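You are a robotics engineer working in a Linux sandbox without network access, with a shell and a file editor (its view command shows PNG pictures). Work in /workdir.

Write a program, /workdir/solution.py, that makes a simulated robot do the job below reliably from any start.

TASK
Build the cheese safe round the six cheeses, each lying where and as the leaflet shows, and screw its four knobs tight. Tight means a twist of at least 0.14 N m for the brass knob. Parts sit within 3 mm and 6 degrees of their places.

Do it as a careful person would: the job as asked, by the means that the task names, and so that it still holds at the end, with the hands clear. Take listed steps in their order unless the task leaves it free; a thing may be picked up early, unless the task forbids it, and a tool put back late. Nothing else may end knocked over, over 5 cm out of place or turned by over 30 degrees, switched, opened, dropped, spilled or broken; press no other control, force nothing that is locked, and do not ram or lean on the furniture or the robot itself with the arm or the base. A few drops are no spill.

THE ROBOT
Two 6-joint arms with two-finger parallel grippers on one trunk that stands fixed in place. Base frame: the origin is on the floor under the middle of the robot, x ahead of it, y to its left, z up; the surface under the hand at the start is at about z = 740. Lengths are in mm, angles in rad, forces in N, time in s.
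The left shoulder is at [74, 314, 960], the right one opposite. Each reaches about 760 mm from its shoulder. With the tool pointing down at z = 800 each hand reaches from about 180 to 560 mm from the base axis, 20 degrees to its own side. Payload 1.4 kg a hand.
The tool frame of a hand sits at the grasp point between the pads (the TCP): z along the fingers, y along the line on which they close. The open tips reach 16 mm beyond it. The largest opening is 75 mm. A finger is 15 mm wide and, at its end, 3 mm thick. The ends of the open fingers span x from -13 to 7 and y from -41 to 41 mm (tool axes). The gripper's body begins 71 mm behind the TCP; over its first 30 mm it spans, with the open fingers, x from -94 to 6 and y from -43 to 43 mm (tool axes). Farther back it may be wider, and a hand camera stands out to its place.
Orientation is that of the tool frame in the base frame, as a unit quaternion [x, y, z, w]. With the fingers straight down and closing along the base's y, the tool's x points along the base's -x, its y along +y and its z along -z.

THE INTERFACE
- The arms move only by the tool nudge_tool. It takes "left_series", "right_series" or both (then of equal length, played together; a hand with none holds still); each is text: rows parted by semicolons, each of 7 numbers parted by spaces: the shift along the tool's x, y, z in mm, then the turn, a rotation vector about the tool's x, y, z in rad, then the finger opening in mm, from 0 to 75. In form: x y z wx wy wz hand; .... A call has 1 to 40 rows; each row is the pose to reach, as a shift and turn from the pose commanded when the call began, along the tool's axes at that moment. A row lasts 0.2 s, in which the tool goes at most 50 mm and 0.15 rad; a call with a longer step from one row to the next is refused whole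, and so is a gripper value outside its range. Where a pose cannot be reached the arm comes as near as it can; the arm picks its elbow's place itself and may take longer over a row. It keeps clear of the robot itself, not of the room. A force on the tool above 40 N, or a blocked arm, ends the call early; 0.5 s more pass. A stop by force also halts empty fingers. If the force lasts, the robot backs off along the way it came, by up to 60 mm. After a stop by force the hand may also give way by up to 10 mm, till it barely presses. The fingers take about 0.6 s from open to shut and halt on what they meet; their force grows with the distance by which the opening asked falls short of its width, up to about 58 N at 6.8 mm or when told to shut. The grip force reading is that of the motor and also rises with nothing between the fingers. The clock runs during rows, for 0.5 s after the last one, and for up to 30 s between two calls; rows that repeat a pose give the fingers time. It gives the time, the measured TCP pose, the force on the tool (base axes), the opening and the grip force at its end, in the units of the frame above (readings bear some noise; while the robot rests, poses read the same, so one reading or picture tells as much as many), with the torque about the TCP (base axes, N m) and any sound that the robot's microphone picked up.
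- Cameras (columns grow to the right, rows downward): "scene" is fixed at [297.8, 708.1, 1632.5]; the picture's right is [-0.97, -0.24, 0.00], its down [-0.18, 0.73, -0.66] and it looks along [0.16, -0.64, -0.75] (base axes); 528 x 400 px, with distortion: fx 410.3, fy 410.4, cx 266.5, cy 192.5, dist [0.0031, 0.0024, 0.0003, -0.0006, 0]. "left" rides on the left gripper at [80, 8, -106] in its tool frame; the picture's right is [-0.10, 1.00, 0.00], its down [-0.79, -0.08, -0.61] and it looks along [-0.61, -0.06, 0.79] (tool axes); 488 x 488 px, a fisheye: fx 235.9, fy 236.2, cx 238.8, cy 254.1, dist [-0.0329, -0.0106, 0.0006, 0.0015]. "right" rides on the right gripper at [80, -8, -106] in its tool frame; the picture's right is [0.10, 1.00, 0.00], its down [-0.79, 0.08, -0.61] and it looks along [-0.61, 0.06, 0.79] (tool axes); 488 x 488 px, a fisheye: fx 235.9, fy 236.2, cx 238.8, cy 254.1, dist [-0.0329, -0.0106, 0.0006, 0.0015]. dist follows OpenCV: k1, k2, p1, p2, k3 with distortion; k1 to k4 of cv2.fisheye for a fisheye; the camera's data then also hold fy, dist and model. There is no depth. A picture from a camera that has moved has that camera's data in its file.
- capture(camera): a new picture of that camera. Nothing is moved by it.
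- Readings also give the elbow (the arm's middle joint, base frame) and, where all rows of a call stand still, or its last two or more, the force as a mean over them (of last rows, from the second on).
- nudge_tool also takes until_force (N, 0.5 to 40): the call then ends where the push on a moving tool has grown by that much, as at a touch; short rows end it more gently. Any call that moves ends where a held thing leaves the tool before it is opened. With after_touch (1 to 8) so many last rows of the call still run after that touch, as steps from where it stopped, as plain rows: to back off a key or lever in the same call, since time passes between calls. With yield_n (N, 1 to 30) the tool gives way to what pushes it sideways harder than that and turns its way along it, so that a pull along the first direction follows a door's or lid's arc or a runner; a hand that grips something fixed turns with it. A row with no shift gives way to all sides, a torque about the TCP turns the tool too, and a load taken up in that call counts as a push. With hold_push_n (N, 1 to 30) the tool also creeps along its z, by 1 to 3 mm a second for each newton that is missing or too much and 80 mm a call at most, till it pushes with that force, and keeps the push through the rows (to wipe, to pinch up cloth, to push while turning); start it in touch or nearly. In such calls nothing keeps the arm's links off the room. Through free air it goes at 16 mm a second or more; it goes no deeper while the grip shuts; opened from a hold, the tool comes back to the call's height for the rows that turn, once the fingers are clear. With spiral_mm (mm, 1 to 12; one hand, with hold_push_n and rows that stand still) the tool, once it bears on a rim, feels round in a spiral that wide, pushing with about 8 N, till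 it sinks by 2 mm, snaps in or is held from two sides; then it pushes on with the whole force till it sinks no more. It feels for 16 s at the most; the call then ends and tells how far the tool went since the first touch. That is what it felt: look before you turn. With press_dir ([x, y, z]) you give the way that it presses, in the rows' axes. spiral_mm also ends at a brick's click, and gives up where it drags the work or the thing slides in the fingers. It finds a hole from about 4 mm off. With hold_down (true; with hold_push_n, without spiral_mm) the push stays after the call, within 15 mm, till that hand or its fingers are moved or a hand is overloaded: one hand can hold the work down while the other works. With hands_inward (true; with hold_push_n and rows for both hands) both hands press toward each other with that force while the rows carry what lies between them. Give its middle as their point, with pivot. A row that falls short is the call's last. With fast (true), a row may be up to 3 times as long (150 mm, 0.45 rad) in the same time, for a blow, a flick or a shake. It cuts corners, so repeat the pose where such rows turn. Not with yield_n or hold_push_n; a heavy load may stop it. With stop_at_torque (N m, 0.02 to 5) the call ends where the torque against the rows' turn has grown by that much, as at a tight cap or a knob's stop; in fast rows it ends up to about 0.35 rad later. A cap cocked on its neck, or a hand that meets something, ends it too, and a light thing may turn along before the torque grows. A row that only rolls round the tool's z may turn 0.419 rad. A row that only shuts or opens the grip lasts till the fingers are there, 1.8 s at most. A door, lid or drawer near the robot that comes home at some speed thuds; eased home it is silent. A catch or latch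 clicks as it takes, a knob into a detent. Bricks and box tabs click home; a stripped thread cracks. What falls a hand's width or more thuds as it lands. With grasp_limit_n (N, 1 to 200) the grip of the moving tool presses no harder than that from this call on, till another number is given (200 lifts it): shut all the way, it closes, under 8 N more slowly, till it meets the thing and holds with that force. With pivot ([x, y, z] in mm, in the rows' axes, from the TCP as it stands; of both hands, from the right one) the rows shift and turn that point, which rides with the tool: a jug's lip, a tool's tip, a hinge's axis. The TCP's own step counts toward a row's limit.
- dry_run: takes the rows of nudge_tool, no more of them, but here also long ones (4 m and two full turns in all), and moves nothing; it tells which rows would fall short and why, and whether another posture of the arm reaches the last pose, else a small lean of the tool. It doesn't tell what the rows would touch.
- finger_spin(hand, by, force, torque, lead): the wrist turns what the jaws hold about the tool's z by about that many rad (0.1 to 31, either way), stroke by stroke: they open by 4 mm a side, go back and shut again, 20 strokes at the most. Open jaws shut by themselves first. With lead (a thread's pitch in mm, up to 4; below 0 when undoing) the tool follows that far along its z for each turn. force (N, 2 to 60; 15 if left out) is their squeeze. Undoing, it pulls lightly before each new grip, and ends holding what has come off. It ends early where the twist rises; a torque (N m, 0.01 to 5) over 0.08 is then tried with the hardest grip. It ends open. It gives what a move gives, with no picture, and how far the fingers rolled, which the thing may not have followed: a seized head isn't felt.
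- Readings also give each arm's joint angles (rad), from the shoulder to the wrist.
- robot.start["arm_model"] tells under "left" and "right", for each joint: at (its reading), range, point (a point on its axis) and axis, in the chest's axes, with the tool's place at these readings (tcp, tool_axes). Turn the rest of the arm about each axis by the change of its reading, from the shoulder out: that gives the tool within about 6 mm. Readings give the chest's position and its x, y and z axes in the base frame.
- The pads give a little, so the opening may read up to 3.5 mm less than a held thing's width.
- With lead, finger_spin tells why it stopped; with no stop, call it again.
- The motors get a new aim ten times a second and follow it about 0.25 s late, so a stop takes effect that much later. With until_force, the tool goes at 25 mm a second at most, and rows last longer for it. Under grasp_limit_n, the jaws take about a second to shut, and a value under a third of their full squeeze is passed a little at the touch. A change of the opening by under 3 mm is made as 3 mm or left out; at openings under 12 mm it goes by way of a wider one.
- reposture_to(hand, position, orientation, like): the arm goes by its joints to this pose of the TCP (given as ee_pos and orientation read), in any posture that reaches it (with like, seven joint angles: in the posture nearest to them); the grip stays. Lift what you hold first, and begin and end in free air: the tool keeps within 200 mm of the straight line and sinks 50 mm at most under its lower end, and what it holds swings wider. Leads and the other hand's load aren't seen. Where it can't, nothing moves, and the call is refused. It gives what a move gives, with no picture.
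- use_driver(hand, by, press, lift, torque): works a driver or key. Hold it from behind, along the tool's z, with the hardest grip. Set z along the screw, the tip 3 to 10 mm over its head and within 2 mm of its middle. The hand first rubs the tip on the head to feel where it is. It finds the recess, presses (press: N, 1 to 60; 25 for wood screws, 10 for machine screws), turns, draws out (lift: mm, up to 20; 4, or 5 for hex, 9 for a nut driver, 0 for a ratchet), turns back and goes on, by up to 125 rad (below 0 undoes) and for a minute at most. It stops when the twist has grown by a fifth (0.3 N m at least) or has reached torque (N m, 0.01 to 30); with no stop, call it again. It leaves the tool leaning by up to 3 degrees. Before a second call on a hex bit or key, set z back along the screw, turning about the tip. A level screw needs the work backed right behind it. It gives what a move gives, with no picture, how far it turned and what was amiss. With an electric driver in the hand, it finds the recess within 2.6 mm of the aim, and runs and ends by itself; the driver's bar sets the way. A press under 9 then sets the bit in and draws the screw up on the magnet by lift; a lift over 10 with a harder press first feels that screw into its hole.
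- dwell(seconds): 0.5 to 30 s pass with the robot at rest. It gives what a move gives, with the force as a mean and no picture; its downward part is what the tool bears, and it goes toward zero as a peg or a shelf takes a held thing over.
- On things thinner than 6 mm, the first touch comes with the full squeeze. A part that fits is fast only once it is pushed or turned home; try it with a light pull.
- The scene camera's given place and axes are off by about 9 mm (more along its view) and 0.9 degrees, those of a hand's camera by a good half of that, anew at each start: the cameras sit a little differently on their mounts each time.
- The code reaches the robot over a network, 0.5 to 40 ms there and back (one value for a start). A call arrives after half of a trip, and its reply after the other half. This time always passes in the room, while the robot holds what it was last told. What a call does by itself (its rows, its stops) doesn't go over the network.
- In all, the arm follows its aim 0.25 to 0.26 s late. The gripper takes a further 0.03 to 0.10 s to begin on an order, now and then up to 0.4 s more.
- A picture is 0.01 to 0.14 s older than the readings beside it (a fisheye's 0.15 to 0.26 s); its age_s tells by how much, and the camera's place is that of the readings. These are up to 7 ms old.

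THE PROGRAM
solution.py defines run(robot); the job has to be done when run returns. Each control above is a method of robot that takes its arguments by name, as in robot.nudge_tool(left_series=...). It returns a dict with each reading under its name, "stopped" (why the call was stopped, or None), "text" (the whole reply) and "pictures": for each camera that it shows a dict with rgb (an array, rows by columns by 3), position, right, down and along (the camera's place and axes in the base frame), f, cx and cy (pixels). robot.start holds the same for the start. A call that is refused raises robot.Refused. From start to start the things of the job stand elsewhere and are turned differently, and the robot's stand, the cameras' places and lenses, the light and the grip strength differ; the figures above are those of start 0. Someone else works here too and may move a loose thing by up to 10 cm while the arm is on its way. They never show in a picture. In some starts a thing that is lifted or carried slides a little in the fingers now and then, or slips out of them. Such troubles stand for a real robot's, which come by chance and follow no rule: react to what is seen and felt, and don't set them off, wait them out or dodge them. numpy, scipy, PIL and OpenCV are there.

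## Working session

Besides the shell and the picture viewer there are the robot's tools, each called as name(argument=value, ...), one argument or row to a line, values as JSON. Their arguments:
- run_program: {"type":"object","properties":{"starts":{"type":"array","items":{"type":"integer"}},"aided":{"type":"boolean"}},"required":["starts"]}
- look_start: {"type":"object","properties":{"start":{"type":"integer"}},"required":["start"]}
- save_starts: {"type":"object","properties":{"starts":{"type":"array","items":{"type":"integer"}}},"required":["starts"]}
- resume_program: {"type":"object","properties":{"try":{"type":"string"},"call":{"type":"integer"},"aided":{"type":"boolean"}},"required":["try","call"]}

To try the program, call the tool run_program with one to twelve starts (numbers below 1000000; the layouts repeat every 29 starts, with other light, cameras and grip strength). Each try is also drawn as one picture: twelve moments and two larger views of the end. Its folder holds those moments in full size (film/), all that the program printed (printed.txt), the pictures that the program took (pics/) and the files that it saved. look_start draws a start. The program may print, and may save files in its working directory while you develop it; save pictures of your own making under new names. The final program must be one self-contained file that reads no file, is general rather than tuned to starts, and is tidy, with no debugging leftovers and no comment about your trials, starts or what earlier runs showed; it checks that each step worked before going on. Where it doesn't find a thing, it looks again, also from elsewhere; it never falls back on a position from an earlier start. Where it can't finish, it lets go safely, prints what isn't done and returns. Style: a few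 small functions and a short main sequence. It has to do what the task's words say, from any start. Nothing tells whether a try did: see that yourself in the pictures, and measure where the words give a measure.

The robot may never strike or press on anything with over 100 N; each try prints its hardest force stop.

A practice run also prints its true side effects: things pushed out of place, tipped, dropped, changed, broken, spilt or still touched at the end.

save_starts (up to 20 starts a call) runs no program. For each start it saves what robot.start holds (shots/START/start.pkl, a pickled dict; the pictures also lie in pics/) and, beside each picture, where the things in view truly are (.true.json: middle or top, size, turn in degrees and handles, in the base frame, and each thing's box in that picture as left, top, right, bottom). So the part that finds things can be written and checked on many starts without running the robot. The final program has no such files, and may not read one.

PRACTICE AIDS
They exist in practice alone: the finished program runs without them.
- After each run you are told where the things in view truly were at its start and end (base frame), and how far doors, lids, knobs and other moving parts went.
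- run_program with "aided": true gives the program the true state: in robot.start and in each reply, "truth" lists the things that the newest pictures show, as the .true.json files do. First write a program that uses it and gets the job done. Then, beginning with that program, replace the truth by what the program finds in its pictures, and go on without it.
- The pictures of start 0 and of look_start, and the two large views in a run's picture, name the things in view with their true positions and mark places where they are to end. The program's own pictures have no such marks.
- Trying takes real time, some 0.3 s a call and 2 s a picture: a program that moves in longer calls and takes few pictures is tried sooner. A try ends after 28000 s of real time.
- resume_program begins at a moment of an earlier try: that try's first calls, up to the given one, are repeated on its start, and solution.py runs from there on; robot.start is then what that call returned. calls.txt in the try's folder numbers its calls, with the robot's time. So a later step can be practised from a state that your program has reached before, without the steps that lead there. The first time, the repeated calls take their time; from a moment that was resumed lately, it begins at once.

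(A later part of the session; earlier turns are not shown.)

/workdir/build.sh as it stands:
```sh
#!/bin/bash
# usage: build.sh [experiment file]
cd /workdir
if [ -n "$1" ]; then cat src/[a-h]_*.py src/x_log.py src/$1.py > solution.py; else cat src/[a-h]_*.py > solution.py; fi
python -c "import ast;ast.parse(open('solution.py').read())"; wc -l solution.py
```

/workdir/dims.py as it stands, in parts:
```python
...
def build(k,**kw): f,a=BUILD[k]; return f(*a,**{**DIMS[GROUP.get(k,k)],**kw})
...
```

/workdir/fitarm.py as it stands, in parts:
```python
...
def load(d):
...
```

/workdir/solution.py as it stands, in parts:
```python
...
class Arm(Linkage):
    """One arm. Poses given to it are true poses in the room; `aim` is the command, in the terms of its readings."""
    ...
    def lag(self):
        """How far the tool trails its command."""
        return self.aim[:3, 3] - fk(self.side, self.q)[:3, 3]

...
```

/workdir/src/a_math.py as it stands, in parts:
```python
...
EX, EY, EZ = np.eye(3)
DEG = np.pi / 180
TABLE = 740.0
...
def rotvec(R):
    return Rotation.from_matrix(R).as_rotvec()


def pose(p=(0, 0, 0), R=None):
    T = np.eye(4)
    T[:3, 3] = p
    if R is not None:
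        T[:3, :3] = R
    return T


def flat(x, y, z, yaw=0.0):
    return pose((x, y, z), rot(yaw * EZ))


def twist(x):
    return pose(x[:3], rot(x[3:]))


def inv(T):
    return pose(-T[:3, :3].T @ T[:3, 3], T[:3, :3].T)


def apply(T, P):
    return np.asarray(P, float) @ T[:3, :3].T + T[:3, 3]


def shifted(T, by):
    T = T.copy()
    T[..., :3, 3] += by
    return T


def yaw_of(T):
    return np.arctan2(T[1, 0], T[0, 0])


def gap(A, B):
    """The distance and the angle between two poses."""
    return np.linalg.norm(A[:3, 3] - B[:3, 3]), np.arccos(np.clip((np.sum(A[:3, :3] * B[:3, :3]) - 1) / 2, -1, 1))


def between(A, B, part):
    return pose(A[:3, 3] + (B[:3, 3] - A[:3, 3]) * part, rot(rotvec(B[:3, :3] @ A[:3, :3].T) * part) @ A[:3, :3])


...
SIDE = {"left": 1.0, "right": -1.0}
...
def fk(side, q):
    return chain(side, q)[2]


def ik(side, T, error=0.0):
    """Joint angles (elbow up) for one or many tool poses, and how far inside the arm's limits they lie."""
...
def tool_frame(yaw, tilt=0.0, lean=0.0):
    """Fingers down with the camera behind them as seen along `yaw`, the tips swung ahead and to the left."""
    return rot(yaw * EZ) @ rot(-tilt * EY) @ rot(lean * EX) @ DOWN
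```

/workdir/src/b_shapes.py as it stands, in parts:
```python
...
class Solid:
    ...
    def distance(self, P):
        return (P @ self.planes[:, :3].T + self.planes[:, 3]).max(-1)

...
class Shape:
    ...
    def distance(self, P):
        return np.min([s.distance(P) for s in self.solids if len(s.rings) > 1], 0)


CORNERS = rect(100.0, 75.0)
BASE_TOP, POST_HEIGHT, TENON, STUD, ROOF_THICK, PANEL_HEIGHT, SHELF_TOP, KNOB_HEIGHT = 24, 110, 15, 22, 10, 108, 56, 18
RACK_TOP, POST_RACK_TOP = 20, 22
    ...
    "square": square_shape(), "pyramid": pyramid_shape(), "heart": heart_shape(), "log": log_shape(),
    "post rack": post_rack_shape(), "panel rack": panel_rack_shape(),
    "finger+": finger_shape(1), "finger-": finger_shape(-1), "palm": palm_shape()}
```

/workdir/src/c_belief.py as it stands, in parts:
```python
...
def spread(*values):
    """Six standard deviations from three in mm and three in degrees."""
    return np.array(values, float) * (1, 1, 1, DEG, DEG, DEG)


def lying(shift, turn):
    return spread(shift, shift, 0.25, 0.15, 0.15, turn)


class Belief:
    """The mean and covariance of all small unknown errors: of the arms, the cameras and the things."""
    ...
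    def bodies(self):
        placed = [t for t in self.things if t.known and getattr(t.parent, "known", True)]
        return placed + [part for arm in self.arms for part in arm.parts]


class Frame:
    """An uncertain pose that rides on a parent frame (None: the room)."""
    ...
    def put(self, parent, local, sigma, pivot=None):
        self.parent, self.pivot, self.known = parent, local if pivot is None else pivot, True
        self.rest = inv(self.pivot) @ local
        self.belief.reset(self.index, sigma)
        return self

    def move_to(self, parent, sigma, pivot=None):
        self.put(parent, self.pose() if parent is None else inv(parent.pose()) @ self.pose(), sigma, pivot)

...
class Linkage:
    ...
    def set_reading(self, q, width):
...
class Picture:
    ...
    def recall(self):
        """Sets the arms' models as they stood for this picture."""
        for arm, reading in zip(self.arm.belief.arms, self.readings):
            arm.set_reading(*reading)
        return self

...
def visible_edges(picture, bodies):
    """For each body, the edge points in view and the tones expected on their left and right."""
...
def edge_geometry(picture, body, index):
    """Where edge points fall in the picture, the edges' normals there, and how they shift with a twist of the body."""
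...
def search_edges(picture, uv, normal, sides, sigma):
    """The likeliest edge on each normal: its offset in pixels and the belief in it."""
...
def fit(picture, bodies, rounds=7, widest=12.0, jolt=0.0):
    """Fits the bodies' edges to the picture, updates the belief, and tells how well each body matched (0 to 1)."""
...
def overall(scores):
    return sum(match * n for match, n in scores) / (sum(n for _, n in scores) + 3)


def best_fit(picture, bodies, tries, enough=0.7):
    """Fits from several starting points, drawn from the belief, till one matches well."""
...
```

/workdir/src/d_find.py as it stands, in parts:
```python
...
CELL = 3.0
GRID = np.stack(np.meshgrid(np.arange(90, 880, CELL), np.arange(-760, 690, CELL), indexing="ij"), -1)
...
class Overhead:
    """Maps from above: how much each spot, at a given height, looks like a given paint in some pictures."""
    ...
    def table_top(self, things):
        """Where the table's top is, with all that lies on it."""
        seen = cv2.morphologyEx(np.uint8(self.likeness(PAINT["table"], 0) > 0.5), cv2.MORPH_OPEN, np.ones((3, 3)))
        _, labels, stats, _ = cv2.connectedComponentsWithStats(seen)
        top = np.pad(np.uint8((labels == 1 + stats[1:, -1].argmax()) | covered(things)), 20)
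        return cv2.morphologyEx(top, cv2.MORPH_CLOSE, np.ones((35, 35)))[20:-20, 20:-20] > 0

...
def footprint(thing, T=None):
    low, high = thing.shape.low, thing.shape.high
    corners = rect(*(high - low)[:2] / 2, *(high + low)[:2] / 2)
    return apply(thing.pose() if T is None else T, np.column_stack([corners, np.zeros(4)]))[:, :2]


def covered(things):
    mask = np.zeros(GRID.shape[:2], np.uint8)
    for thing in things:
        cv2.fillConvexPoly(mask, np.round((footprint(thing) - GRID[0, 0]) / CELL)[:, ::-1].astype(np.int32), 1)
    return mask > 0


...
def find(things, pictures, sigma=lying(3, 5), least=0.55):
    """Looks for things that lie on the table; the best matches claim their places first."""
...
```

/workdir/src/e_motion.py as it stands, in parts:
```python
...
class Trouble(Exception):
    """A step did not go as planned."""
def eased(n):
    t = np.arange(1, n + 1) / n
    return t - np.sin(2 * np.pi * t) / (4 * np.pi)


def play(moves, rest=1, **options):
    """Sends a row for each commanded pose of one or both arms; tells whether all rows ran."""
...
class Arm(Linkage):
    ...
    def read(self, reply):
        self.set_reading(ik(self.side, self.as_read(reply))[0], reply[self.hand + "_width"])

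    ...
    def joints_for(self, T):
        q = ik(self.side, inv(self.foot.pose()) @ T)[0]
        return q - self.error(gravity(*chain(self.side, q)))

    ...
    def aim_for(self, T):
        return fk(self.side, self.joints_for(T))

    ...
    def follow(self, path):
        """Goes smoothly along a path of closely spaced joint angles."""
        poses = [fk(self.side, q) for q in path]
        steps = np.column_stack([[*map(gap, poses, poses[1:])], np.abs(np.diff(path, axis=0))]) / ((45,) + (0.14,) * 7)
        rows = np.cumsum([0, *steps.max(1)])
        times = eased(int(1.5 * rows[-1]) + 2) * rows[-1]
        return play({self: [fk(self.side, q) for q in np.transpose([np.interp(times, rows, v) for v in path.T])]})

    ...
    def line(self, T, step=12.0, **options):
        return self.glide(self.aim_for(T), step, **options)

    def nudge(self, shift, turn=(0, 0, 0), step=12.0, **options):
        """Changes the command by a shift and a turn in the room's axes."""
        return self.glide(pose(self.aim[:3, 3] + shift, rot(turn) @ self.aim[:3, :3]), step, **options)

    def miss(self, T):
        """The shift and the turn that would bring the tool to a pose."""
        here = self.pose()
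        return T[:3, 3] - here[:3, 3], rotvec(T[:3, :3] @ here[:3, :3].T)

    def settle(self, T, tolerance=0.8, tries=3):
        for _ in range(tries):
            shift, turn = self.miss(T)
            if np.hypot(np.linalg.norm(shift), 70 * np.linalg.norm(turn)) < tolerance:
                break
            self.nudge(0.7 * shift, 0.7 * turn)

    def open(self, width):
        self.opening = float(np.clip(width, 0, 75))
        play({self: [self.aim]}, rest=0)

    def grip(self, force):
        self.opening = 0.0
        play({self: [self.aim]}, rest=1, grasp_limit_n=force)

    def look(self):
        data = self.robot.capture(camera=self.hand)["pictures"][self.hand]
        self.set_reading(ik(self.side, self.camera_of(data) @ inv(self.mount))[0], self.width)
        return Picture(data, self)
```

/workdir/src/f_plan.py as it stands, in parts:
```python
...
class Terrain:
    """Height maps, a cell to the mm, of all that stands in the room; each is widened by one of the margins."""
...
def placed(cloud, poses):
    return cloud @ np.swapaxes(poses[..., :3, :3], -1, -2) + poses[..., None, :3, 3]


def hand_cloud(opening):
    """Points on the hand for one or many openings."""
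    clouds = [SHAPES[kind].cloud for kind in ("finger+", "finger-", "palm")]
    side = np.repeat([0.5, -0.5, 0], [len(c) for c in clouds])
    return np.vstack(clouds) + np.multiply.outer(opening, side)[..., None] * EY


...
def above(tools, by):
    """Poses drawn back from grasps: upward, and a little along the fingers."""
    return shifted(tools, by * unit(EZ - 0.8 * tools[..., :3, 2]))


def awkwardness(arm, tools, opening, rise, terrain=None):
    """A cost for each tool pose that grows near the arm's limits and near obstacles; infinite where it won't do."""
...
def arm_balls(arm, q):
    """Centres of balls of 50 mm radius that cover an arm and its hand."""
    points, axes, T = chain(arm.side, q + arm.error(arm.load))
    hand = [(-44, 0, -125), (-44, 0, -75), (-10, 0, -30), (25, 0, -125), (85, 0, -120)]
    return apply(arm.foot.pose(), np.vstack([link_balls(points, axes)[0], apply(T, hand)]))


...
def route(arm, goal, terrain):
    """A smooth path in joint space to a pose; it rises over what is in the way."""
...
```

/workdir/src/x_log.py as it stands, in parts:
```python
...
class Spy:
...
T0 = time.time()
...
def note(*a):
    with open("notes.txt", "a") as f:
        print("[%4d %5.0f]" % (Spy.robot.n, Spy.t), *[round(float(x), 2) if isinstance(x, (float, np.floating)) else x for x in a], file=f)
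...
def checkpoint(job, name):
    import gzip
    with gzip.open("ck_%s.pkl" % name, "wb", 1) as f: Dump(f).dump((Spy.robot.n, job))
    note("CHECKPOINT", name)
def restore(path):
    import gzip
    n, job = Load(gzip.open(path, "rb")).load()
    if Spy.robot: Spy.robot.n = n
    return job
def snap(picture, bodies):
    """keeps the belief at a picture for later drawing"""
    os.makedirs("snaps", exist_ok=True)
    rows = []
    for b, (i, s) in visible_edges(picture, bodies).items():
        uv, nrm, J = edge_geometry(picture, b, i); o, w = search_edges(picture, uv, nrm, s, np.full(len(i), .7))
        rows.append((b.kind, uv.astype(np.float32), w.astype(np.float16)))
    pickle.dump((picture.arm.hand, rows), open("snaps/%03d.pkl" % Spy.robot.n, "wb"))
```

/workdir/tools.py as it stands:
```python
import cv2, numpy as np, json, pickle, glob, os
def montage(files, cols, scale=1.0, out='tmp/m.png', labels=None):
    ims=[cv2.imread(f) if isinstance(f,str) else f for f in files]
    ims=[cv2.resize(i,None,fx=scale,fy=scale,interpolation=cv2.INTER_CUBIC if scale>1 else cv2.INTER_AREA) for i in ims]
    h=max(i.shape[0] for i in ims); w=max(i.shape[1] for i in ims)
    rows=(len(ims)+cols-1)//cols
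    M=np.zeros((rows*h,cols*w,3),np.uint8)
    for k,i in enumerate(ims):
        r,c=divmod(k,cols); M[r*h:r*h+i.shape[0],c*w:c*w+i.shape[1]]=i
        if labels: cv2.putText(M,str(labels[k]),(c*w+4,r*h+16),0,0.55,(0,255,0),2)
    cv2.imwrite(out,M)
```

```bash
cd /workdir && export OMP_NUM_THREADS=1 && python - <<'E'
s=open('src/x_log.py').read()
s=s[:s.index('def snap(')]+'''def snap(picture, bodies):
    os.makedirs("snaps", exist_ok=True)
    rows = []
    for b, (i, s) in visible_edges(picture, bodies).items():
        uv, nrm, J = edge_geometry(picture, b, i); o, w = search_edges(picture, uv, nrm, s, np.full(len(i), .7))
        rows.append((b.kind, uv.astype(np.float32), w.astype(np.float16)))
    pickle.dump((cv2.imencode(".jpg", picture.raw[..., ::-1], [1, 95])[1], rows), open("snaps/%04d.pkl" % Spy.robot.n, "wb"))
def brief(T):
    return np.append(T[:3, 3], rotvec(T[:3, :3]) / DEG).round(1)
def run(robot):
    conf = json.load(open("/workdir/tmp/conf.json"))
    Spy.robot = robot = Spy(robot)
    try:
        job = restore(conf["load"]) if conf.get("load") else None
        experiment(robot, job)
    except Exception:
        import traceback; note(traceback.format_exc()); print(traceback.format_exc()[-600:])
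    finally:
        pickle.dump(robot.log[1:], open("log.pkl", "wb")); note("real time", time.time() - T0, "cpu", time.process_time())
'''
open('src/x_log.py','w').write(s)
E
cat > src/g_job.py <<'E'


# ---------------------------------------------------------------- the work place

VIEWS = (((420, 60, 1070), -9, 30, 0), ((400, 170, 1020), -50, 25, 10), ((340, 60, 990), 14, 8, -8),
         ((330, 330, 1010), 6, 10, 0), ((440, 380, 1010), -6, 32, 0), ((390, 430, 1000), -75, 15, 20))
CHEESES = ("pyramid", "white", "yellow", "heart", "log", "square")


class Job:
    """The arms, the things, and the room round them."""

    def __init__(self, robot):
        self.belief = Belief()
        self.arms = self.left, self.right = [Arm(robot, self.belief, hand) for hand in SIDE]
        kinds = ("base", "roof", "shelf", "post rack", "panel rack", *CHEESES) + ("knob", "post") * 4 + ("short", "long") * 2
        self.things = self.belief.things = [Frame(self.belief, kind) for kind in kinds]
        self.base, self.roof, self.shelf, post_rack, panel_rack = self.things[:5]
        for post, x in zip(self.all("post"), (-75, -25, 25, 75)):
            post.put(post_rack, flat(x, 0, POST_RACK_TOP), spread(0.5, 0.5, 0.5, 0.7, 0.7, 2))
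        for panel, y in zip(self.all("short") + self.all("long"), (-57, -19, 19, 57)):
            panel.put(panel_rack, flat(0, y, 6), spread(3, 0.5, 0.5, 1, 0.2, 0.3))
        self.table = self.fixed = None

    def all(self, *kinds):
        return [t for t in self.things if t.kind in kinds]

    def on_table(self):
        return [t for t in self.things if t.known and t.parent is None]

    def map_room(self, pictures):
        """Notes where the table is, and keeps the hands off the leaflet, the wall and the robot's stand."""
        self.table = Overhead(pictures).table_top(self.on_table())
        x, y = np.moveaxis(GRID, 2, 0)
        behind = ~self.table & (x > np.percentile(x[self.table], 35))
        top = np.where(behind, 1100, np.where((x < 135) & (np.abs(y) < 450), 905, TABLE))
        self.fixed = np.int16(np.kron(top, np.ones((int(CELL),) * 2)))

    def terrain(self, *without):
        standing = [t for t in self.belief.bodies() if t in self.things and t.parent not in self.arms]
        return Terrain(self.fixed, [t for t in standing if t not in without])

    def go(self, arm, T):
        if not arm.follow(route(arm, T, self.terrain())):
            raise Trouble("the %s arm was stopped on its way" % arm.hand)

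    def park(self, arm):
        if gap(arm.pose(), parking(arm))[0] > 30:
            self.go(arm, parking(arm))

    def other(self, arm):
        return self.right if arm is self.left else self.left


def parking(arm):
    return pose((260, 480 * arm.side, 1010), tool_frame(0.5 * arm.side, 0.2))


def sweep(arm, T):
    """Goes to a pose high over the table."""
    arm.follow(np.linspace(ik(arm.side, arm.aim)[0], arm.joints_for(T), 20))


def survey(job):
    """Photographs the table with both hands, calibrates them on the base, and finds all things."""
    pictures = []
    sweep(job.left, parking(job.left))
    for arm in (job.right, job.left):
        own = []
        for (x, y, z), yaw, tilt, lean in VIEWS:
            turned = tool_frame(yaw * arm.side * DEG, tilt * DEG, lean * arm.side * DEG)
            sweep(arm, pose((x, y * arm.side - 40, z), turned))
            own.append(arm.look())
        sweep(arm, parking(arm))
        pictures.append(own)
    now = [(arm.q, arm.width) for arm in job.arms]
    for own in pictures:
        best_fit(own[0].recall(), own[0].arm.parts, 12, 0.8)
        find([job.base], own[:1], lying(30, 8))
        note(np.array([best_fit(picture.recall(), picture.arm.parts + [job.base], 8) for picture in own]))
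    note(np.array([best_fit(picture.recall(), [job.base], 8) for picture in pictures[0]]))
    pictures = sum(pictures, [])
    small = CHEESES + ("knob",)
    for kinds, least in ((("roof", "shelf"), 0.5), (("post rack",), 0.5), (("panel rack",), 0.5), (small, 0.62), (small, 0.55)):
        missing = [t for t in job.all(*kinds) if not t.known]
        if missing:
            find(missing, pictures, least=least)
    job.map_room(pictures)
    for arm, reading in zip(job.arms, now):
        arm.set_reading(*reading)
    for t in job.things:
        note(t.kind, t.known and brief(t.pose()))


def observe(arm, *things):
    """Takes a picture and fits the things to it; tells how well each matched."""
    picture = arm.look()
    scores = fit(picture, [*things, *arm.parts])
    snap(picture, [*things, *arm.parts])
    note("  see", arm.hand, *["%s %.2f/%d" % (t.kind, *v) for t, v in scores.items()])
    return [overall([scores.get(t, (0, 0))]) for t in things]


# ---------------------------------------------------------------- choosing how to move a thing

Move = namedtuple("Move", "cost arm grasp goal")
TURNS = {"knob": 12, "white": 12, "yellow": 12, "square": 4, "pyramid": 4, "heart": 1, "post": 1}
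LIFT = {"post": 24, "short": 18, "long": 18}
DROP = {"post": 24, "short": 116, "long": 116, "shelf": 50, "roof": 28}
FORCE = {"post": 40, "short": 12, "long": 12, "shelf": 30, "roof": 40, "knob": 20}


def alike(kind, T):
    """All poses in which a thing looks the same as in this one."""
    n = TURNS.get(kind, 2)
    return np.array([T @ flat(0, 0, 0, 2 * np.pi * k / n) for k in range(n)])


def taking(arm, kind, T, terrain=None):
    grasps = GRASPS[kind]
    return grasps.cost + awkwardness(arm, T[..., None, :, :] @ grasps.pick, grasps.width + 2 * FINGER_GAP, LIFT.get(kind, 10), terrain)


def leaving(arm, kind, goals, g, terrain=None):
    return awkwardness(arm, goals @ GRASPS[kind].held[g], GRASPS[kind].width[g] + 6, DROP.get(kind, 15), terrain)


def plan_move(job, thing, goals, penalty=0.0):
    """The easiest arm, grasp and goal by which to move a thing in one go."""
    terrain, best = job.terrain(thing), Move(np.inf, None, None, None)
    for arm in job.arms:
        take = taking(arm, thing.kind, thing.pose(), terrain)
        usable = np.flatnonzero(np.isfinite(take))
        before = take[usable] + np.reshape(penalty, (-1, 1)) + np.zeros((len(goals), 1))
        bound = before + leaving(arm, thing.kind, goals[:, None], usable)
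        for chunk in np.array_split(np.argsort(bound, None), bound.size // 100 + 1):
            k, u = np.unravel_index(chunk, bound.shape) if bound.size else ([], [])
            if not len(k) or bound[k[0], u[0]] + 0.4 > best.cost or np.isinf(bound[k[0], u[0]]):
                break
            cost = before[k, u] + leaving(arm, thing.kind, goals[k], usable[u], terrain)
            if cost.min() < best.cost:
                best = Move(cost.min(), arm, usable[u[cost.argmin()]], goals[k[cost.argmin()]])
    return best


def plan_stopover(job, thing, goals, keep_free):
    """A move to a free spot on the table from which the thing can go on to its goal."""
    kind, taken = thing.kind, covered([t for t in job.on_table() if t is not thing]) | keep_free
    edge, room = (cv2.distanceTransform(np.uint8(m), cv2.DIST_L2, 3) * CELL - thing.shape.high[:2].max() for m in (job.table, ~taken))
    spots = np.argwhere(((edge > 20) & (room > 20))[::7, ::7] & (GRID[::7, ::7, 0] < 640)) * 7
    spots = spots[np.argsort(np.linalg.norm(GRID[tuple(spots.T)] - (thing.pose()[:2, 3] + goals[0, :2, 3]) / 2, axis=1))[:120]]
    yaws = [0] if TURNS.get(kind) == 12 else np.arange(0, 2 * np.pi / TURNS.get(kind, 2) - 0.1, np.pi / 6)
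    stops = np.array([flat(*GRID[i, j], TABLE, yaw) for i, j in spots for yaw in yaws])
    every, terrain = np.arange(len(GRASPS[kind].cost)), job.terrain(thing)
    onward = np.min([(taking(arm, kind, stops) + np.min([leaving(arm, kind, goal, every, terrain) for goal in goals], 0)).min(1)
                     for arm in job.arms], 0)
    stops = np.array([alike(kind, T) for T in stops])
    penalty = np.minimum(onward, 50) + np.repeat(60 / np.minimum(room[tuple(spots.T)], 60), len(yaws))
    return plan_move(job, thing, stops.reshape(-1, 4, 4), np.repeat(penalty, stops.shape[1]))


# ---------------------------------------------------------------- taking and leaving

def reach_for(job, arm, thing, g):
    """Brings the open fingers round a thing, after a close look at it."""
    grasps = GRASPS[thing.kind]
    arm.opening = grasps.width[g] + 2 * FINGER_GAP
    back = max(35, thing.shape.high[2] - grasps.pick[g, 2, 3] + 32)
    job.go(arm, above(thing.pose() @ grasps.pick[g], back))
    before = thing.pose()
    if thing.parent is None:
        thing.move_to(None, lying(2, 3))
    match = observe(arm, thing)[0]
    note("  moved", brief(inv(before) @ thing.pose()))
    if match < 0.4:
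        raise Trouble("the %s is not where it was" % thing.kind)
    T = thing.pose() @ grasps.pick[g]
    arm.line(T)
    arm.settle(T)
    note("  at grasp", brief(inv(T) @ arm.pose()), "lag", arm.lag())


def pick(job, arm, thing, g):
    job.park(job.other(arm))
    reach_for(job, arm, thing, g)
    grasps = GRASPS[thing.kind]
    off = inv(arm.pose()) @ thing.pose() @ grasps.pick[g]
    arm.grip(FORCE.get(thing.kind, 3.5))
    note("  grip", arm.width, arm.robot.last[arm.hand + "_grip_force"])
    if abs(arm.width - grasps.width[g]) > 12:
        raise Trouble("the fingers missed the " + thing.kind)
    slip = twist(np.array([off[0, 3], 0, off[2, 3], 0, rotvec(off[:3, :3])[1], 0]))
    arm.held = thing.put(arm, slip @ inv(grasps.held[g]), spread(1.5, 0.5, 1, 1, 2, 1), pose(10 * EZ))
    T = shifted(arm.pose(), LIFT.get(thing.kind, 8) * EZ)
    arm.line(T, 6)
    note("  lifted", brief(inv(T) @ arm.pose()), "lag", arm.lag(), arm.width)
    arm.line(above(T, 25))
    observe(arm, thing)
    note("  in hand", job.belief.mean[thing.index] / spread(1, 1, 1, 1, 1, 1), "lag", arm.lag(), arm.width)


def release(job, arm, parent):
    """Lets go and draws the hand back."""
    thing, arm.held = arm.held, None
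    T = thing.pose() if parent is None else inv(parent.pose()) @ thing.pose()
    thing.put(parent, T, spread(1.5, 1.5, 1, 1, 1, 2))
    arm.open(arm.width + 8)
    back = max(35, thing.shape.high[2] - (arm.pose() - thing.pose())[2, 3] + 28)
    arm.line(above(arm.pose(), back))


def holding(arm, goal, height=0.0):
    """The tool pose that holds the thing in the hand at some height over its goal."""
    return shifted(goal, height * EZ) @ inv(arm.held.local())


def line_up(job, arm, parent, local, heights):
    """Brings the held thing down over its place by these heights, with a look at each."""
    goal = (lambda: local) if parent is None else (lambda: parent.pose() @ local)
    job.go(arm, holding(arm, goal(), heights[0]))
    for height in heights:
        if height != heights[0]:
            arm.line(holding(arm, goal(), height), 8)
            arm.settle(holding(arm, goal(), height))
        if parent:
            observe(arm, arm.held, parent)
            note("  over", height, brief(inv(goal()) @ arm.held.pose()))
    return goal()


def lay(job, arm, parent, local):
    """Sets the held thing down on a flat top."""
    thing = arm.held
    goal = line_up(job, arm, parent, local, (DROP.get(thing.kind, 15) + 10, 5))
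    arm.settle(holding(arm, goal, 4), 0.5)
    arm.nudge(-5 * EZ, step=3)
    note("  down", brief(inv(goal) @ thing.pose()), "lag", arm.lag())
    release(job, arm, parent)
    T = thing.local()
    thing.put(parent, flat(*T[:2, 3], local[2, 3], yaw_of(T)), lying(1.5, 2))
    observe(arm, thing, *([parent] if parent else []))
    note("  left at", brief(inv(local) @ thing.local()))


def set_aside(job, thing, goals, keep_free):
    move = plan_stopover(job, thing, goals, keep_free)
    note("ASIDE", thing.kind, move.cost, move.arm and move.arm.hand, move.grasp, move.arm and brief(move.goal))
    if move.arm is None:
        raise Trouble("the %s is out of reach" % thing.kind)
    pick(job, move.arm, thing, move.grasp)
    lay(job, move.arm, None, move.goal)


def fetch(job, thing, parent, local):
    """Takes a thing up in a grasp that suits its place; tells the arm, and the place as it is to be turned."""
    goals = alike(thing.kind, parent.pose() @ local)
    move = plan_move(job, thing, goals)
    if move.cost > 9 and thing.kind not in LIFT:
        set_aside(job, thing, goals, False)
        move = plan_move(job, thing, goals)
    note("FETCH", thing.kind, move.cost, move.arm and move.arm.hand, move.grasp, move.arm and brief(move.goal))
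    if move.arm is None:
        raise Trouble("the %s is out of reach" % thing.kind)
    local = inv(parent.pose()) @ move.goal
    pick(job, move.arm, thing, move.grasp)
    return move.arm, local


# ---------------------------------------------------------------- bringing the base within reach

POST_PLACES = [flat(*corner, BASE_TOP, k * np.pi / 2) for k, corner in enumerate(CORNERS)]
PANEL_PLACES = {"long": [flat(0, y, BASE_TOP) for y in (-75, 75)],
                "short": [flat(x, 0, BASE_TOP, np.pi / 2) for x in (-100, 100)]}
ROOF_PLACE = flat(0, 0, BASE_TOP + POST_HEIGHT)
KNOB_PLACES = [flat(*corner, BASE_TOP + POST_HEIGHT + ROOF_THICK) for corner in CORNERS]
PLACES = {"white": flat(-52, 0, BASE_TOP), "pyramid": flat(0, 0, BASE_TOP), "yellow": flat(52, 0, BASE_TOP),
          "shelf": flat(0, 0, BASE_TOP), "heart": flat(-52, 0, BASE_TOP + SHELF_TOP),
          "log": flat(0, 0, BASE_TOP + SHELF_TOP), "square": flat(52, 0, BASE_TOP + SHELF_TOP)}


def pairing(job, kind, places, sites):
    """For each site of the base, the least cost of bringing the things of a kind to these places, and their order."""
    every, arm = np.arange(len(GRASPS[kind].cost)), job.left
    take = np.array([taking(arm, kind, thing.pose()) for thing in job.all(kind)])
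    leave = np.array([np.min([leaving(arm, kind, (sites @ T)[:, None], every) for T in alike(kind, place)], 0) for place in places])
    cost = np.minimum((take[:, None, None] + leave).min(-1), 30)
    orders = list(itertools.permutations(range(len(places))))
    totals = np.array([cost[order, range(len(places))].sum(0) for order in orders])
    return totals.min(0), np.array(orders)[totals.argmin(0)]


def choose_site(job):
    """Where on the table the safe is easiest to build."""
    start = job.base.pose()
    sites = np.array([flat(x, y, TABLE, yaw_of(start) + turn * DEG) for x in range(330, 560, 15)
                      for y in range(-220, 130, 15) for turn in range(-30, 31, 15)])
    big = [t for t in job.on_table() if t.kind not in CHEESES + ("knob", "base")]
    edge, room = (cv2.distanceTransform(np.uint8(m), cv2.DIST_L2, 3) * CELL for m in (job.table, ~covered(big)))
    outline = job.base.shape.cloud[job.base.shape.cloud[:, 2] < 1][::2]

    def least(distance, poses):
        return distance[tuple(np.moveaxis(np.int32((placed(outline, poses)[..., :2] - GRID[0, 0]) / CELL + 0.5), -1, 0))].min(-1)
    sites = sites[(least(edge, sites) > 5) & (least(room, sites) > 15)]
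    ways = np.array([[between(start, site, t) for t in np.linspace(0.15, 1, 7)] for site in sites])
    cost = 100.0 * (least(room, ways).min(1) < min(10, least(room, start) - 3)) + 60 / least(room, sites)
    for kind, places in (("post", POST_PLACES), *PANEL_PLACES.items()):
        cost += pairing(job, kind, places, sites)[0]
    every = np.arange(len(GRASPS["knob"].cost))
    for place in KNOB_PLACES:
        cost += 2 * np.min([(leaving(arm, "knob", (sites @ place)[:, None], every) + GRASPS["knob"].cost).min(1) for arm in job.arms], 0)
    note("site", brief(sites[cost.argmin()]), cost.min(), len(sites))
    return sites[cost.argmin()]


def plan_pull(job, site):
    """A wall for each hand, and the pose up to which they can pull the base toward its site."""
    grasps, terrain = GRASPS["base"], job.terrain(job.base)
    way = np.array([between(job.base.pose(), site, t) for t in np.linspace(0, 1, 6)])
    tools = way[:, None] @ grasps.pick
    left, right = (np.maximum.accumulate(awkwardness(arm, tools, 22, 0, terrain) + grasps.cost) for arm in job.arms)
    for k in range(len(way) - 1, 0, -1):
        cost = left[k][:, None] + right[k]
        for pair in zip(*np.unravel_index(np.argsort(cost, None)[:np.isfinite(cost).sum()], cost.shape)):
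            balls = [np.array([arm_balls(arm, arm.joints_for(tools[n, g])) for n in (0, k)]) for arm, g in zip(job.arms, pair)]
            if np.linalg.norm(balls[0][:, None] - balls[1][:, :, None], axis=3).min() > 125:
                note("pull", k, pair, cost[pair])
                return dict(zip(job.arms, pair)), way[k]
    raise Trouble("the base is out of reach")


def pull_base(job, site):
    """Slides the base with both hands, each pinching the wall of a socket."""
    base, (walls, goal) = job.base, plan_pull(job, site)
    for arm, g in walls.items():
        reach_for(job, arm, base, g)
        arm.nudge(-3 * EZ)
        note("  pressed", brief(inv(base.pose() @ GRASPS["base"].pick[g]) @ arm.pose()), arm.lag())
        arm.grip(60)
        note("  grip", arm.width)
        if not 7 < arm.width < 14:
            raise Trouble("the fingers missed the base's wall")
    holds, start = {arm: inv(base.pose()) @ arm.pose() for arm in walls}, base.pose()
    n = int(max(gap(start, goal)[0] / 9, gap(start, goal)[1] / 0.03)) + 3
    play({arm: [arm.aim_for(between(start, goal, t) @ hold) for t in eased(n)] for arm, hold in holds.items()})
    for _ in range(4):
        misses = {arm: arm.miss(goal @ hold)[0] * (1, 1, 0) for arm, hold in holds.items()}
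        note("  pulled", *misses.values(), *[arm.lag() for arm in holds], *[arm.width for arm in holds])
        if np.abs([*misses.values()]).max() < 4:
            break
        play({arm: [shifted(arm.aim, miss * t) for t in eased(4)] for arm, miss in misses.items()})
    play({arm: [between(arm.aim, fk(arm.side, arm.q), t) for t in eased(3)] for arm in holds})
    here, there = (np.array([T[:2, 3] @ (1, 1j) for T in poses]) for poses in ([arm.pose() for arm in holds], holds.values()))
    turn = np.diff(here)[0] / np.diff(there)[0]
    centre = here.mean() - turn / abs(turn) * there.mean()
    base.put(None, flat(centre.real, centre.imag, TABLE, np.angle(turn)), lying(3, 1.5))
    for arm in holds:
        arm.open(18)
        arm.line(above(arm.pose(), 50))
        observe(arm, base)
    note("  base at", brief(base.pose()), brief(goal))


def bring_base(job):
    site, lane = choose_site(job), np.zeros(GRID.shape[:2], bool)
    for t in np.linspace(0, 1, 12):
        lane |= covered([job.base], between(job.base.pose(), site, t))
    lane = cv2.dilate(np.uint8(lane), cv2.getStructuringElement(cv2.MORPH_ELLIPSE, (15, 15))) > 0
    for thing in job.all(*CHEESES, "knob"):
        if (covered([thing]) & lane).any():
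            set_aside(job, thing, alike(thing.kind, site @ PLACES.get(thing.kind, ROOF_PLACE)), lane)
    checkpoint(job, "cleared")
    for _ in range(3):
        if gap(job.base.pose(), site)[0] > 12 or gap(job.base.pose(), site)[1] > 0.1:
            pull_base(job, site)
E
python - <<'E'
s=open('/workdir/src/d_find.py').read()
s=s.replace('''def covered(things):''','''def covered(things, T=None):''').replace('np.round((footprint(thing) - GRID','np.round((footprint(thing, T) - GRID')
open('/workdir/src/d_find.py','w').write(s)
E
cat > src/x2.py <<'E'
def experiment(robot, job):
    job = Job(robot)
    survey(job)
    checkpoint(job, "survey")
E
echo '{}' > tmp/conf.json; ./build.sh x2
```

```text
1490 solution.py
```

run_program(
  starts=[11],
  aided=true,
)

```text
start 11: the program ran to its end; ended at 51 s after 27 calls; force stops 0; side effects: none; picture: runs/018_start11/film.png
truly, at the start (base frame, mm): marble base middle [551.0, -46.0, 752.0], turned -90.0 degrees; grooved post middle [347.0, 387.0, 820.0], turned 102.0 degrees; grooved post middle [357.0, 338.0, 820.0], turned 102.0 degrees; grooved post middle [367.0, 289.0, 820.0], turned 102.0 degrees; grooved post middle [377.0, 240.0, 820.0], turned 102.0 degrees; short gauze panel middle [460.0, 313.0, 800.0], turned -88.0 degrees; short gauze panel middle [498.0, 314.0, 800.0], turned -88.0 degrees; long gauze panel middle [536.0, 315.0, 800.0], turned -88.0 degrees; long gauze panel middle [574.0, 316.0, 800.0], turned -88.0 degrees; slatted shelf middle [322.0, -365.0, 768.0], turned -85.0 degrees; wooden roof middle [540.0, -310.0, 758.0], turned 1.0 degrees; round white cheese middle [688.0, 140.0, 757.0], turned 98.0 degrees; pyramid cheese middle [388.0, 168.0, 759.0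], turned -173.0 degrees; round yellow cheese middle [379.0, 52.0, 753.0], turned 154.0 degrees; heart cheese middle [389.0, -173.0, 752.0], turned 18.0 degrees; log cheese middle [261.0, 405.0, 754.0], turned -153.0 degrees
truly, at the end (base frame, mm): marble base middle [551.0, -46.0, 752.0], turned -90.0 degrees; grooved post middle [347.0, 387.0, 820.0], turned 102.0 degrees; grooved post middle [357.0, 338.0, 820.0], turned 102.0 degrees; grooved post middle [367.0, 289.0, 820.0], turned 102.0 degrees; grooved post middle [377.0, 240.0, 820.0], turned 102.0 degrees; short gauze panel middle [460.0, 313.0, 800.0], turned -88.0 degrees; short gauze panel middle [498.0, 314.0, 800.0], turned -88.0 degrees; long gauze panel middle [536.0, 315.0, 800.0], turned -88.0 degrees; long gauze panel middle [574.0, 316.0, 800.0], turned -88.0 degrees; slatted shelf middle [322.0, -365.0, 768.0], turned -85.0 degrees; wooden roof middle [540.0, -310.0, 758.0], turned 1.0 degrees; round white cheese middle [688.0, 140.0, 757.0], turned 98.0 degrees; pyramid cheese middle [388.0, 168.0, 759.0], turned -173.0 degrees; round yellow cheese middle [379.0, 52.0, 753.0], turned 154.0 degrees; heart cheese middle [389.0, -173.0, 752.0], turned 18.0 degrees; log cheese middle [261.0, 405.0, 754.0], turned -153.0 degrees
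```

```bash
cd /workdir && export OMP_NUM_THREADS=1 && cat runs/018_start11/notes.txt; ls runs/018_start11; cat >> dev.py <<'E'
exec(compile(open('/workdir/src/x_log.py').read(),'x_log','exec'))
def note(*a): print(*[round(float(x), 2) if isinstance(x, (float, np.floating)) else x for x in a])
def rdir(run,s='*'): return glob.glob('/workdir/runs/%03d_start%s'%(run,s))[0]
def ck(run,name,s='*'): return restore(rdir(run,s)+'/ck_%s.pkl'%name)
def snaps(run,ns,s='*',cols=3,size=520,kinds=None,dots=True,half=None):
    ims=[]
    for n in ns:
        j,rows=pickle.load(open(rdir(run,s)+'/snaps/%04d.pkl'%n,'rb')); im=(255*(cv2.imdecode(j,1)/255.)**.7).astype(np.uint8)
        sel=[r[1] for r in rows if (r[0] in kinds if kinds else not r[0].startswith('finger'))] or [np.array([[0,0],[487,487.]])]
        uv=np.vstack(sel); c=(uv.min(0)+uv.max(0))/2; r=half or int(min(243,(uv.max(0)-uv.min(0)).max()/2+25)); c=np.clip(c,r,488-r).astype(int); k=size/(2*r)
        im=cv2.resize(im[c[1]-r:c[1]+r,c[0]-r:c[0]+r],(size,size),interpolation=cv2.INTER_CUBIC)
        for kind,uv,w in rows*dots:
            for p,ww in zip(uv,w): cv2.circle(im,tuple((((p-c+r+.5)*k-.5)*16).astype(int)),18,(0,255,0) if ww>.5 else (0,0,255),-1,cv2.LINE_AA,4)
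        ims.append(im[::-1,::-1].copy())
    montage(ims,cols,labels=ns)
E
cat > go.sh <<'E'
#!/bin/bash
# usage: go.sh experiment [run checkpoint [start]]
cd /workdir; ./build.sh $1 >/dev/null
if [ -n "$2" ]; then d=$(ls -d runs/$(printf %03d $2)_start${4:-*}); echo "{\"load\": \"/workdir/$d/ck_$3.pkl\"}" > tmp/conf.json; echo $d $(grep "CHECKPOINT $3\$" $d/notes.txt); else echo '{}' > tmp/conf.json; fi
E
chmod +x go.sh
cat > z.py <<'E'
from dev import *
job=ck(18,'survey'); t0=time.time()
site=choose_site(job); print(time.time()-t0)
print(plan_pull(job,site)[0].values(), time.time()-t0)
for t in job.all(*CHEESES,'knob','shelf','roof'):
    goals=alike(t.kind, site @ PLACES.get(t.kind, ROOF_PLACE)); t0=time.time()
    m=plan_move(job,t,goals); t1=time.time(); print(t.kind,m.cost,m.arm and m.arm.hand,m.grasp,t1-t0)
    if t.kind in('heart','white'): m=plan_stopover(job,t,goals,False); print('  ',m.cost,m.arm and m.arm.hand,m.grasp,m.arm and brief(m.goal),time.time()-t1)
    if m.arm: t0=time.time(); p=route(m.arm,above(t.pose()@GRASPS[t.kind].pick[m.grasp],40),job.terrain()); print('   route',time.time()-t0)
E
python z.py
```

```text
[  27    51] [0.9  0.86 0.86 0.86 0.86 0.78]
[  27    51] [0.9  0.88 0.87 0.86 0.83 0.78]
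[  27    51] [0.9  0.86 0.88 0.85 0.84 0.76]
[  27    51] base [548.  -46.7 740.    0.    0.1  89.8]
[  27    51] roof [ 535.6 -311.2  740.1   -0.     0.1    0.7]
[  27    51] shelf [ 318.1 -365.3  739.9   -0.    -0.    94.6]
[  27    51] post rack [359.  313.9 740.    0.    0.  101.6]
[  27    51] panel rack [514.5 314.9 739.9   0.    0.  -88.3]
[  27    51] pyramid [385.3 169.1 739.9  -0.   -0.1   7.8]
[  27    51] white [679.7 140.3 740.    0.   -0.1   9.3]
[  27    51] yellow [374.9  52.6 739.8  -0.   -0.    0.1]
[  27    51] heart [ 385.8 -174.1  739.9   -0.    -0.    18.2]
[  27    51] log [258.7 406.6 739.9  -0.1  -0.   27. ]
[  27    51] square [393.1 -57.4 739.6  -0.    0.  -23.8]
[  27    51] knob [351.5 460.1 740.2   0.    0.    0.4]
[  27    51] post [374.2 240.  761.9   0.3   0.1 101.7]
[  27    51] knob [527.5 150.4 740.3  -0.    0.    1.7]
[  27    51] post [364.6 289.  762.1  -0.1   0.2 101.4]
[  27    51] knob [323.8 -71.6 740.3  -0.    0.   -2.3]
[  27    51] post [354.3 338.4 762.1   0.    0.2 102.1]
[  27    51] knob [254.5  88.1 740.2  -0.1   0.    5.5]
[  27    51] post [344.2 387.5 762.4  -0.1   0.4 101.8]
[  27    51] short [457.6 313.3 745.9  -0.1   0.2 -88.2]
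[  27    51] long [533.7 315.4 745.7  -0.2   0.3 -88.2]
[  27    51] short [495.6 314.1 745.8  -0.2   0.2 -88.2]
[  27    51] long [571.6 316.1 745.7  -0.4   0.4 -88.2]
[  27    51] CHECKPOINT survey
[  27    51] real time 72.45 cpu 25.15
calls.txt
ck_survey.pkl
film
film.png
log.pkl
notes.txt
pics
printed.txt
solution.py
site [330.   20.  740.    0.    0.   89.8] 8.55 614
4.557300329208374
pull 4 (np.int64(68), np.int64(110)) 2.03
dict_values([np.int64(68), np.int64(110)]) 4.738621711730957
roof 1.2232482601641133 right 171 0.09063267707824707
   route 0.08654570579528809
shelf 1.2383825756139974 right 11 0.07438158988952637
   route 0.08724260330200195
pyramid 1.9236980836396929 right 63 0.0856482982635498
   route 0.0880732536315918
white 2.1992223467068692 left 189 0.07661890983581543
   3.8761743496165266 left 189 [ 237. -130.  740.   -0.   -0.  -90.] 0.4902017116546631
   route 0.10580801963806152
yellow 1.1176846133251361 left 123 0.10064125061035156
   route 0.12390589714050293
heart 1.4066274711020013 right 30 0.07791733741760254
   3.087581160540985 right 6 [ 237. -130.  740.    0.    0.    0.] 0.5113019943237305
   route 0.09003424644470215
log 1.6330542606714542 left 12 0.07776141166687012
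   route 0.08455419540405273
square 1.161090572119973 left 9 0.08864331245422363
   route 0.08541059494018555
knob 1.6430910814494846 left 49 0.08985209465026855
   route 0.08669567108154297
knob 1.1848881031961382 left 187 0.09388232231140137
   route 0.18290925025939941
knob 1.1551054186214313 left 155 0.10571455955505371
   route 0.08885765075683594
knob 1.1785279300386433 right 67 0.11220312118530273
   route 0.08594942092895508
```

```bash
cd /workdir && python - <<'E'
s=open('src/g_job.py').read()
s=s.replace("+ 60 / least(room, sites)\n","+ 60 / least(room, sites)\n    cost += np.linalg.norm(sites[:, :3, 3] - start[:3, 3], axis=1) / 50\n")
s=s.replace("thing.move_to(None, lying(2, 3))","thing.move_to(None, lying(3, 3))")
open('src/g_job.py','w').write(s)
E
cat > src/x2.py <<'E'
def touch(job, arm, xy, tilt):
    T = pose((*xy, TABLE + BASE_TOP + 50), tool_frame(0.5 * -arm.side, tilt * DEG))
    arm.opening = 20.0
    job.go(arm, T); observe(arm, job.base)
    low = lambda: apply(arm.pose(), hand_cloud(arm.width))[:, 2].min() - job.base.pose()[2, 3] - BASE_TOP
    arm.line(shifted(arm.pose(), (8 - low()) * EZ)); observe(arm, job.base)
    for k in range(8):
        arm.nudge(-2 * EZ); note("touch", low(), arm.lag(), np.array(arm.robot.last[arm.hand + "_wrist_force"]))
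    observe(arm, job.base); note("touch", low())
    arm.line(T); job.park(arm)
def experiment(robot, job):
    touch(job, job.right, (490, -110), 15)
    touch(job, job.left, (490, 20), 25)
    bring_base(job)
    checkpoint(job, "based")
E
./go.sh x2 18 survey
```

```text
runs/018_start11 [ 27 51] CHECKPOINT survey
```

resume_program(
  try="018_start11",
  call=27,
  aided=true,
)

```text
start 11: the program ran to its end; ended at 155 s after 60 calls; force stops 0; side effects: cheese pyramid on the floor; cheese round yellow is still touched; picture: runs/019_start11/film.png
truly, at the start (base frame, mm): marble base middle [551.0, -46.0, 752.0], turned -90.0 degrees; grooved post middle [347.0, 387.0, 820.0], turned 102.0 degrees; grooved post middle [357.0, 338.0, 820.0], turned 102.0 degrees; grooved post middle [367.0, 289.0, 820.0], turned 102.0 degrees; grooved post middle [377.0, 240.0, 820.0], turned 102.0 degrees; short gauze panel middle [460.0, 313.0, 800.0], turned -88.0 degrees; short gauze panel middle [498.0, 314.0, 800.0], turned -88.0 degrees; long gauze panel middle [536.0, 315.0, 800.0], turned -88.0 degrees; long gauze panel middle [574.0, 316.0, 800.0], turned -88.0 degrees; slatted shelf middle [322.0, -365.0, 768.0], turned -85.0 degrees; wooden roof middle [540.0, -310.0, 758.0], turned 1.0 degrees; round white cheese middle [688.0, 140.0, 757.0], turned 98.0 degrees; pyramid cheese middle [388.0, 168.0, 759.0], turned -173.0 degrees; round yellow cheese middle [379.0, 52.0, 753.0], turned 154.0 degrees; heart cheese middle [389.0, -173.0, 752.0], turned 18.0 degrees; log cheese middle [261.0, 405.0, 754.0], turned -153.0 degrees
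truly, at the end (base frame, mm): marble base middle [551.0, -46.0, 752.0], turned -90.0 degrees; grooved post middle [347.0, 387.0, 820.0], turned 102.0 degrees; grooved post middle [357.0, 338.0, 820.0], turned 102.0 degrees; grooved post middle [367.0, 289.0, 820.0], turned 102.0 degrees; grooved post middle [377.0, 240.0, 820.0], turned 102.0 degrees; short gauze panel middle [460.0, 313.0, 800.0], turned -88.0 degrees; short gauze panel middle [498.0, 314.0, 800.0], turned -88.0 degrees; long gauze panel middle [536.0, 315.0, 800.0], turned -88.0 degrees; long gauze panel middle [574.0, 316.0, 800.0], turned -88.0 degrees; slatted shelf middle [322.0, -365.0, 768.0], turned -85.0 degrees; wooden roof middle [540.0, -310.0, 758.0], turned 1.0 degrees; round white cheese middle [688.0, 140.0, 757.0], turned 98.0 degrees; round yellow cheese middle [226.0, -180.0, 789.0], turned 151.0 degrees; heart cheese middle [389.0, -173.0, 752.0], turned 18.0 degrees; log cheese middle [261.0, 405.0, 754.0], turned -153.0 degrees; square cheese middle [396.0, -56.0, 752.0], turned -113.0 degrees
^^^^^^^^^^^^^^^^^^^^^^^^^^^^^^^^^^^^^^^^^^^^^^^^
  File "solution.py", line 1307, in set_aside
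    lay(job, move.arm, None, move.goal)
    ~~~^^^^^^^^^^^^^^^^^^^^^^^^^^^^^^^^
  File "solution.py", line 1290, in lay
    goal = line_up(job, arm, parent, local, (DROP.get(thing.kind, 15) + 10, 5))
  File "solution.py", line 1276, in line_up
    job.go(arm, holding(arm, goal(), heights[0]))
    ~~~~~~^^^^^^^^^^^^^^^^^^^^^^^^^^^^^^^^^^^^^^^
  File "solution.py", line 1101, in go
    raise Trouble("the %s arm was stopped on its way" % arm.hand)
<run_path>.Trouble: the left arm was stopped on its way
```

```bash
cd /workdir && cut -c1-330 runs/019_start11/notes.txt | head -70
```

```text
[  29    56]   see right base 0.84/277 finger+ 0.91/63 finger- 0.92/63
[  31    57]   see right base 0.83/259 finger+ 0.92/63 finger- 0.91/63
[  32    58] touch 7.44 [-0.59  0.19 -1.57] [0.1 0.  1. ]
[  33    60] touch 4.65 [-0.39 -0.01 -0.77] [ 0.  -0.3  0.7]
[  34    61] touch 2.26 [ 0.71 -0.21 -0.37] [ 0.2 -0.2  0. ]
[  35    62] touch 1.39 [ 0.31  0.29 -1.47] [-1.9 -0.1  3. ]
[  36    63] touch 1.19 [ 0.31  0.69 -3.27] [-0.3 -1.1  5.1]
[  37    64] touch 0.5 [ 0.31  0.59 -4.57] [-2.7 -1.   9.1]
[  38    65] touch 0.2 [ 0.61  0.29 -6.27] [-0.8 -0.2  9.6]
[  39    66] touch -0.29 [ 0.81  0.69 -7.77] [-2.9 -1.3 12.7]
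[  40    66]   see right base 0.83/254 finger+ 0.92/63 finger- 0.85/63
[  40    66] touch 0.98
[  44    78]   see left base 0.83/307 finger+ 0.82/64 finger- 0.87/64
[  46    80]   see left base 0.83/284 finger+ 0.84/64 finger- 0.87/64
[  47    81] touch 7.25 [ 0.22  0.15 -1.18] [-0.3  1.2  0.1]
[  48    82] touch 3.76 [ 0.62 -0.15  0.32] [-0.7  0.6  1. ]
[  49    83] touch 2.68 [ 0.32  0.05 -0.58] [ 0.3  0.3 -0.2]
[  50    84] touch 1.77 [ 0.42  0.25 -1.68] [0.6 0.3 3. ]
[  51    86] touch 0.77 [ 0.52  0.25 -2.68] [-1.9  0.4  6.7]
[  52    87] touch 0.38 [ 0.62  0.35 -4.28] [-3.8  3.4  8. ]
[  53    88] touch -0.22 [ 0.92  0.15 -5.68] [-3.6  3.4 10.8]
[  54    89] touch -0.5 [ 1.12  0.25 -7.38] [-4.2  3.9 13.5]
[  55    89]   see left base 0.79/273 finger+ 0.76/64 finger- 0.83/64
[  55    89] touch 1.43
[  57    96] site [360.   20.  740.    0.    0.   89.8] 12.87 615
[  57    96] ASIDE pyramid 3.95 right 63 [216. 227. 740.   0.   0.   0.]
[  59   107]   see right pyramid 0.52/94 finger+ 0.80/63 finger- 0.78/63
[  59   107]   moved [-1.7 -0.8  0.1 -0.  -0.1 -3.4]
[  61   110]   at grasp [ 0.1 -0.6 -0.  -0.1 -0.  -0. ] lag [-0.87  0.76 -1.07]
[  62   113]   grip 45.5 6.4
[  63   114]   lifted [ 3.1 -0.2  1.4 -0.2  0.3  0.2] lag [-0.26  1.42  3.08] 45.5
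[  65   116]   see right pyramid 0.49/68 finger+ 0.77/55 finger- 0.70/62
[  65   116]   in hand [-3.59 -0.64  1.31  0.21  2.4   0.65] lag [0.19 1.04 2.36] 45.5
[  74   128]   down [-0.5  1.5  2.2  0.1 -0.   0.1] lag [-0.73  0.97 -1.83]
[  77   131]   see right pyramid 0.11/88 finger+ 0.55/63 finger- 0.72/63
[  77   131]   left at [-0.9  1.4  0.   0.  -0.  -0. ]
[  77   131] ASIDE yellow 3.02 left 123 [ 216. -193.  740.    0.    0.    0.]
[  80   144]   see left yellow 0.70/65 finger+ 0.86/64 finger- 0.86/64
[  80   144]   moved [-0.6 -1.9  0.  -0.2 -0.   2.2]
[  82   147]   at grasp [ 0.1 -0.3 -0.5  0.1 -0.  -0. ] lag [ 1.    0.15 -0.86]
[  83   149]   grip 45.2 6.1
[  84   150]   lifted [ 0.9 -0.3  1.2  0.1  0.2 -0. ] lag [ 0.25 -0.24  1.47] 45.2
[  86   152]   see left yellow 0.60/63 finger+ 0.79/55 finger- 0.77/52
[  86   152]   in hand [-1.04 -0.29  0.18 -0.33 -2.62 -0.24] lag [ 0.18 -0.31  0.38] 45.2
[  87   155] !! None t: 154.7
left_ee_pos: [217.3, -188.9, 801.2]
left_orientation: [0.582, 0.794, -0.114, 0.134]
left_wrist_force: [-0.6, 1.4, 0.1]
left_moment: [0.0, -0.03, -0.02]
left_width: 45.2
left_grip_force: 6.8
left_joint angles: [1.251, 0.929, 0.0, 1.189, 0.672, 1.541, -0.01]
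left_elbow: [133.1, 79.9, 1118.2]

[  87   155] Traceback (most recent call last):
  File "solution.py", line 1483, in run
    experiment(robot, job)
    ~~~~~~~~~~^^^^^^^^^^^^
  File "solution.py", line 1501, in experiment
    bring_base(job)
    ~~~~~~~~~~^^^^^
  File "solution.py", line 1427, in bring_base
    set_aside(job, thing, alike(thing.kind, site @ PLACES.get(thing.kind, ROOF_PLACE)), lane)
    ~~~~~~~~~^^^^^^^^^^^^^^^^^^^^^^^^^^^^^^^^^^^^^^^^^^^^^^^^^^^^^^^^^^^^^^^^^^^^^^^^^^^^^^^^
  File "solution.py", line 1307, in set_aside
    lay(job, move.arm, None, move.goal)
    ~~~^^^^^^^^^^^^^^^^^^^^^^^^^^^^^^^^
  File "solution.py", line 1290, in lay
    goal = line_up(job, arm, parent, local, (DROP.get(thing.kind, 15) + 10, 5))
  File "solution.py", line 1276, in line_up
```

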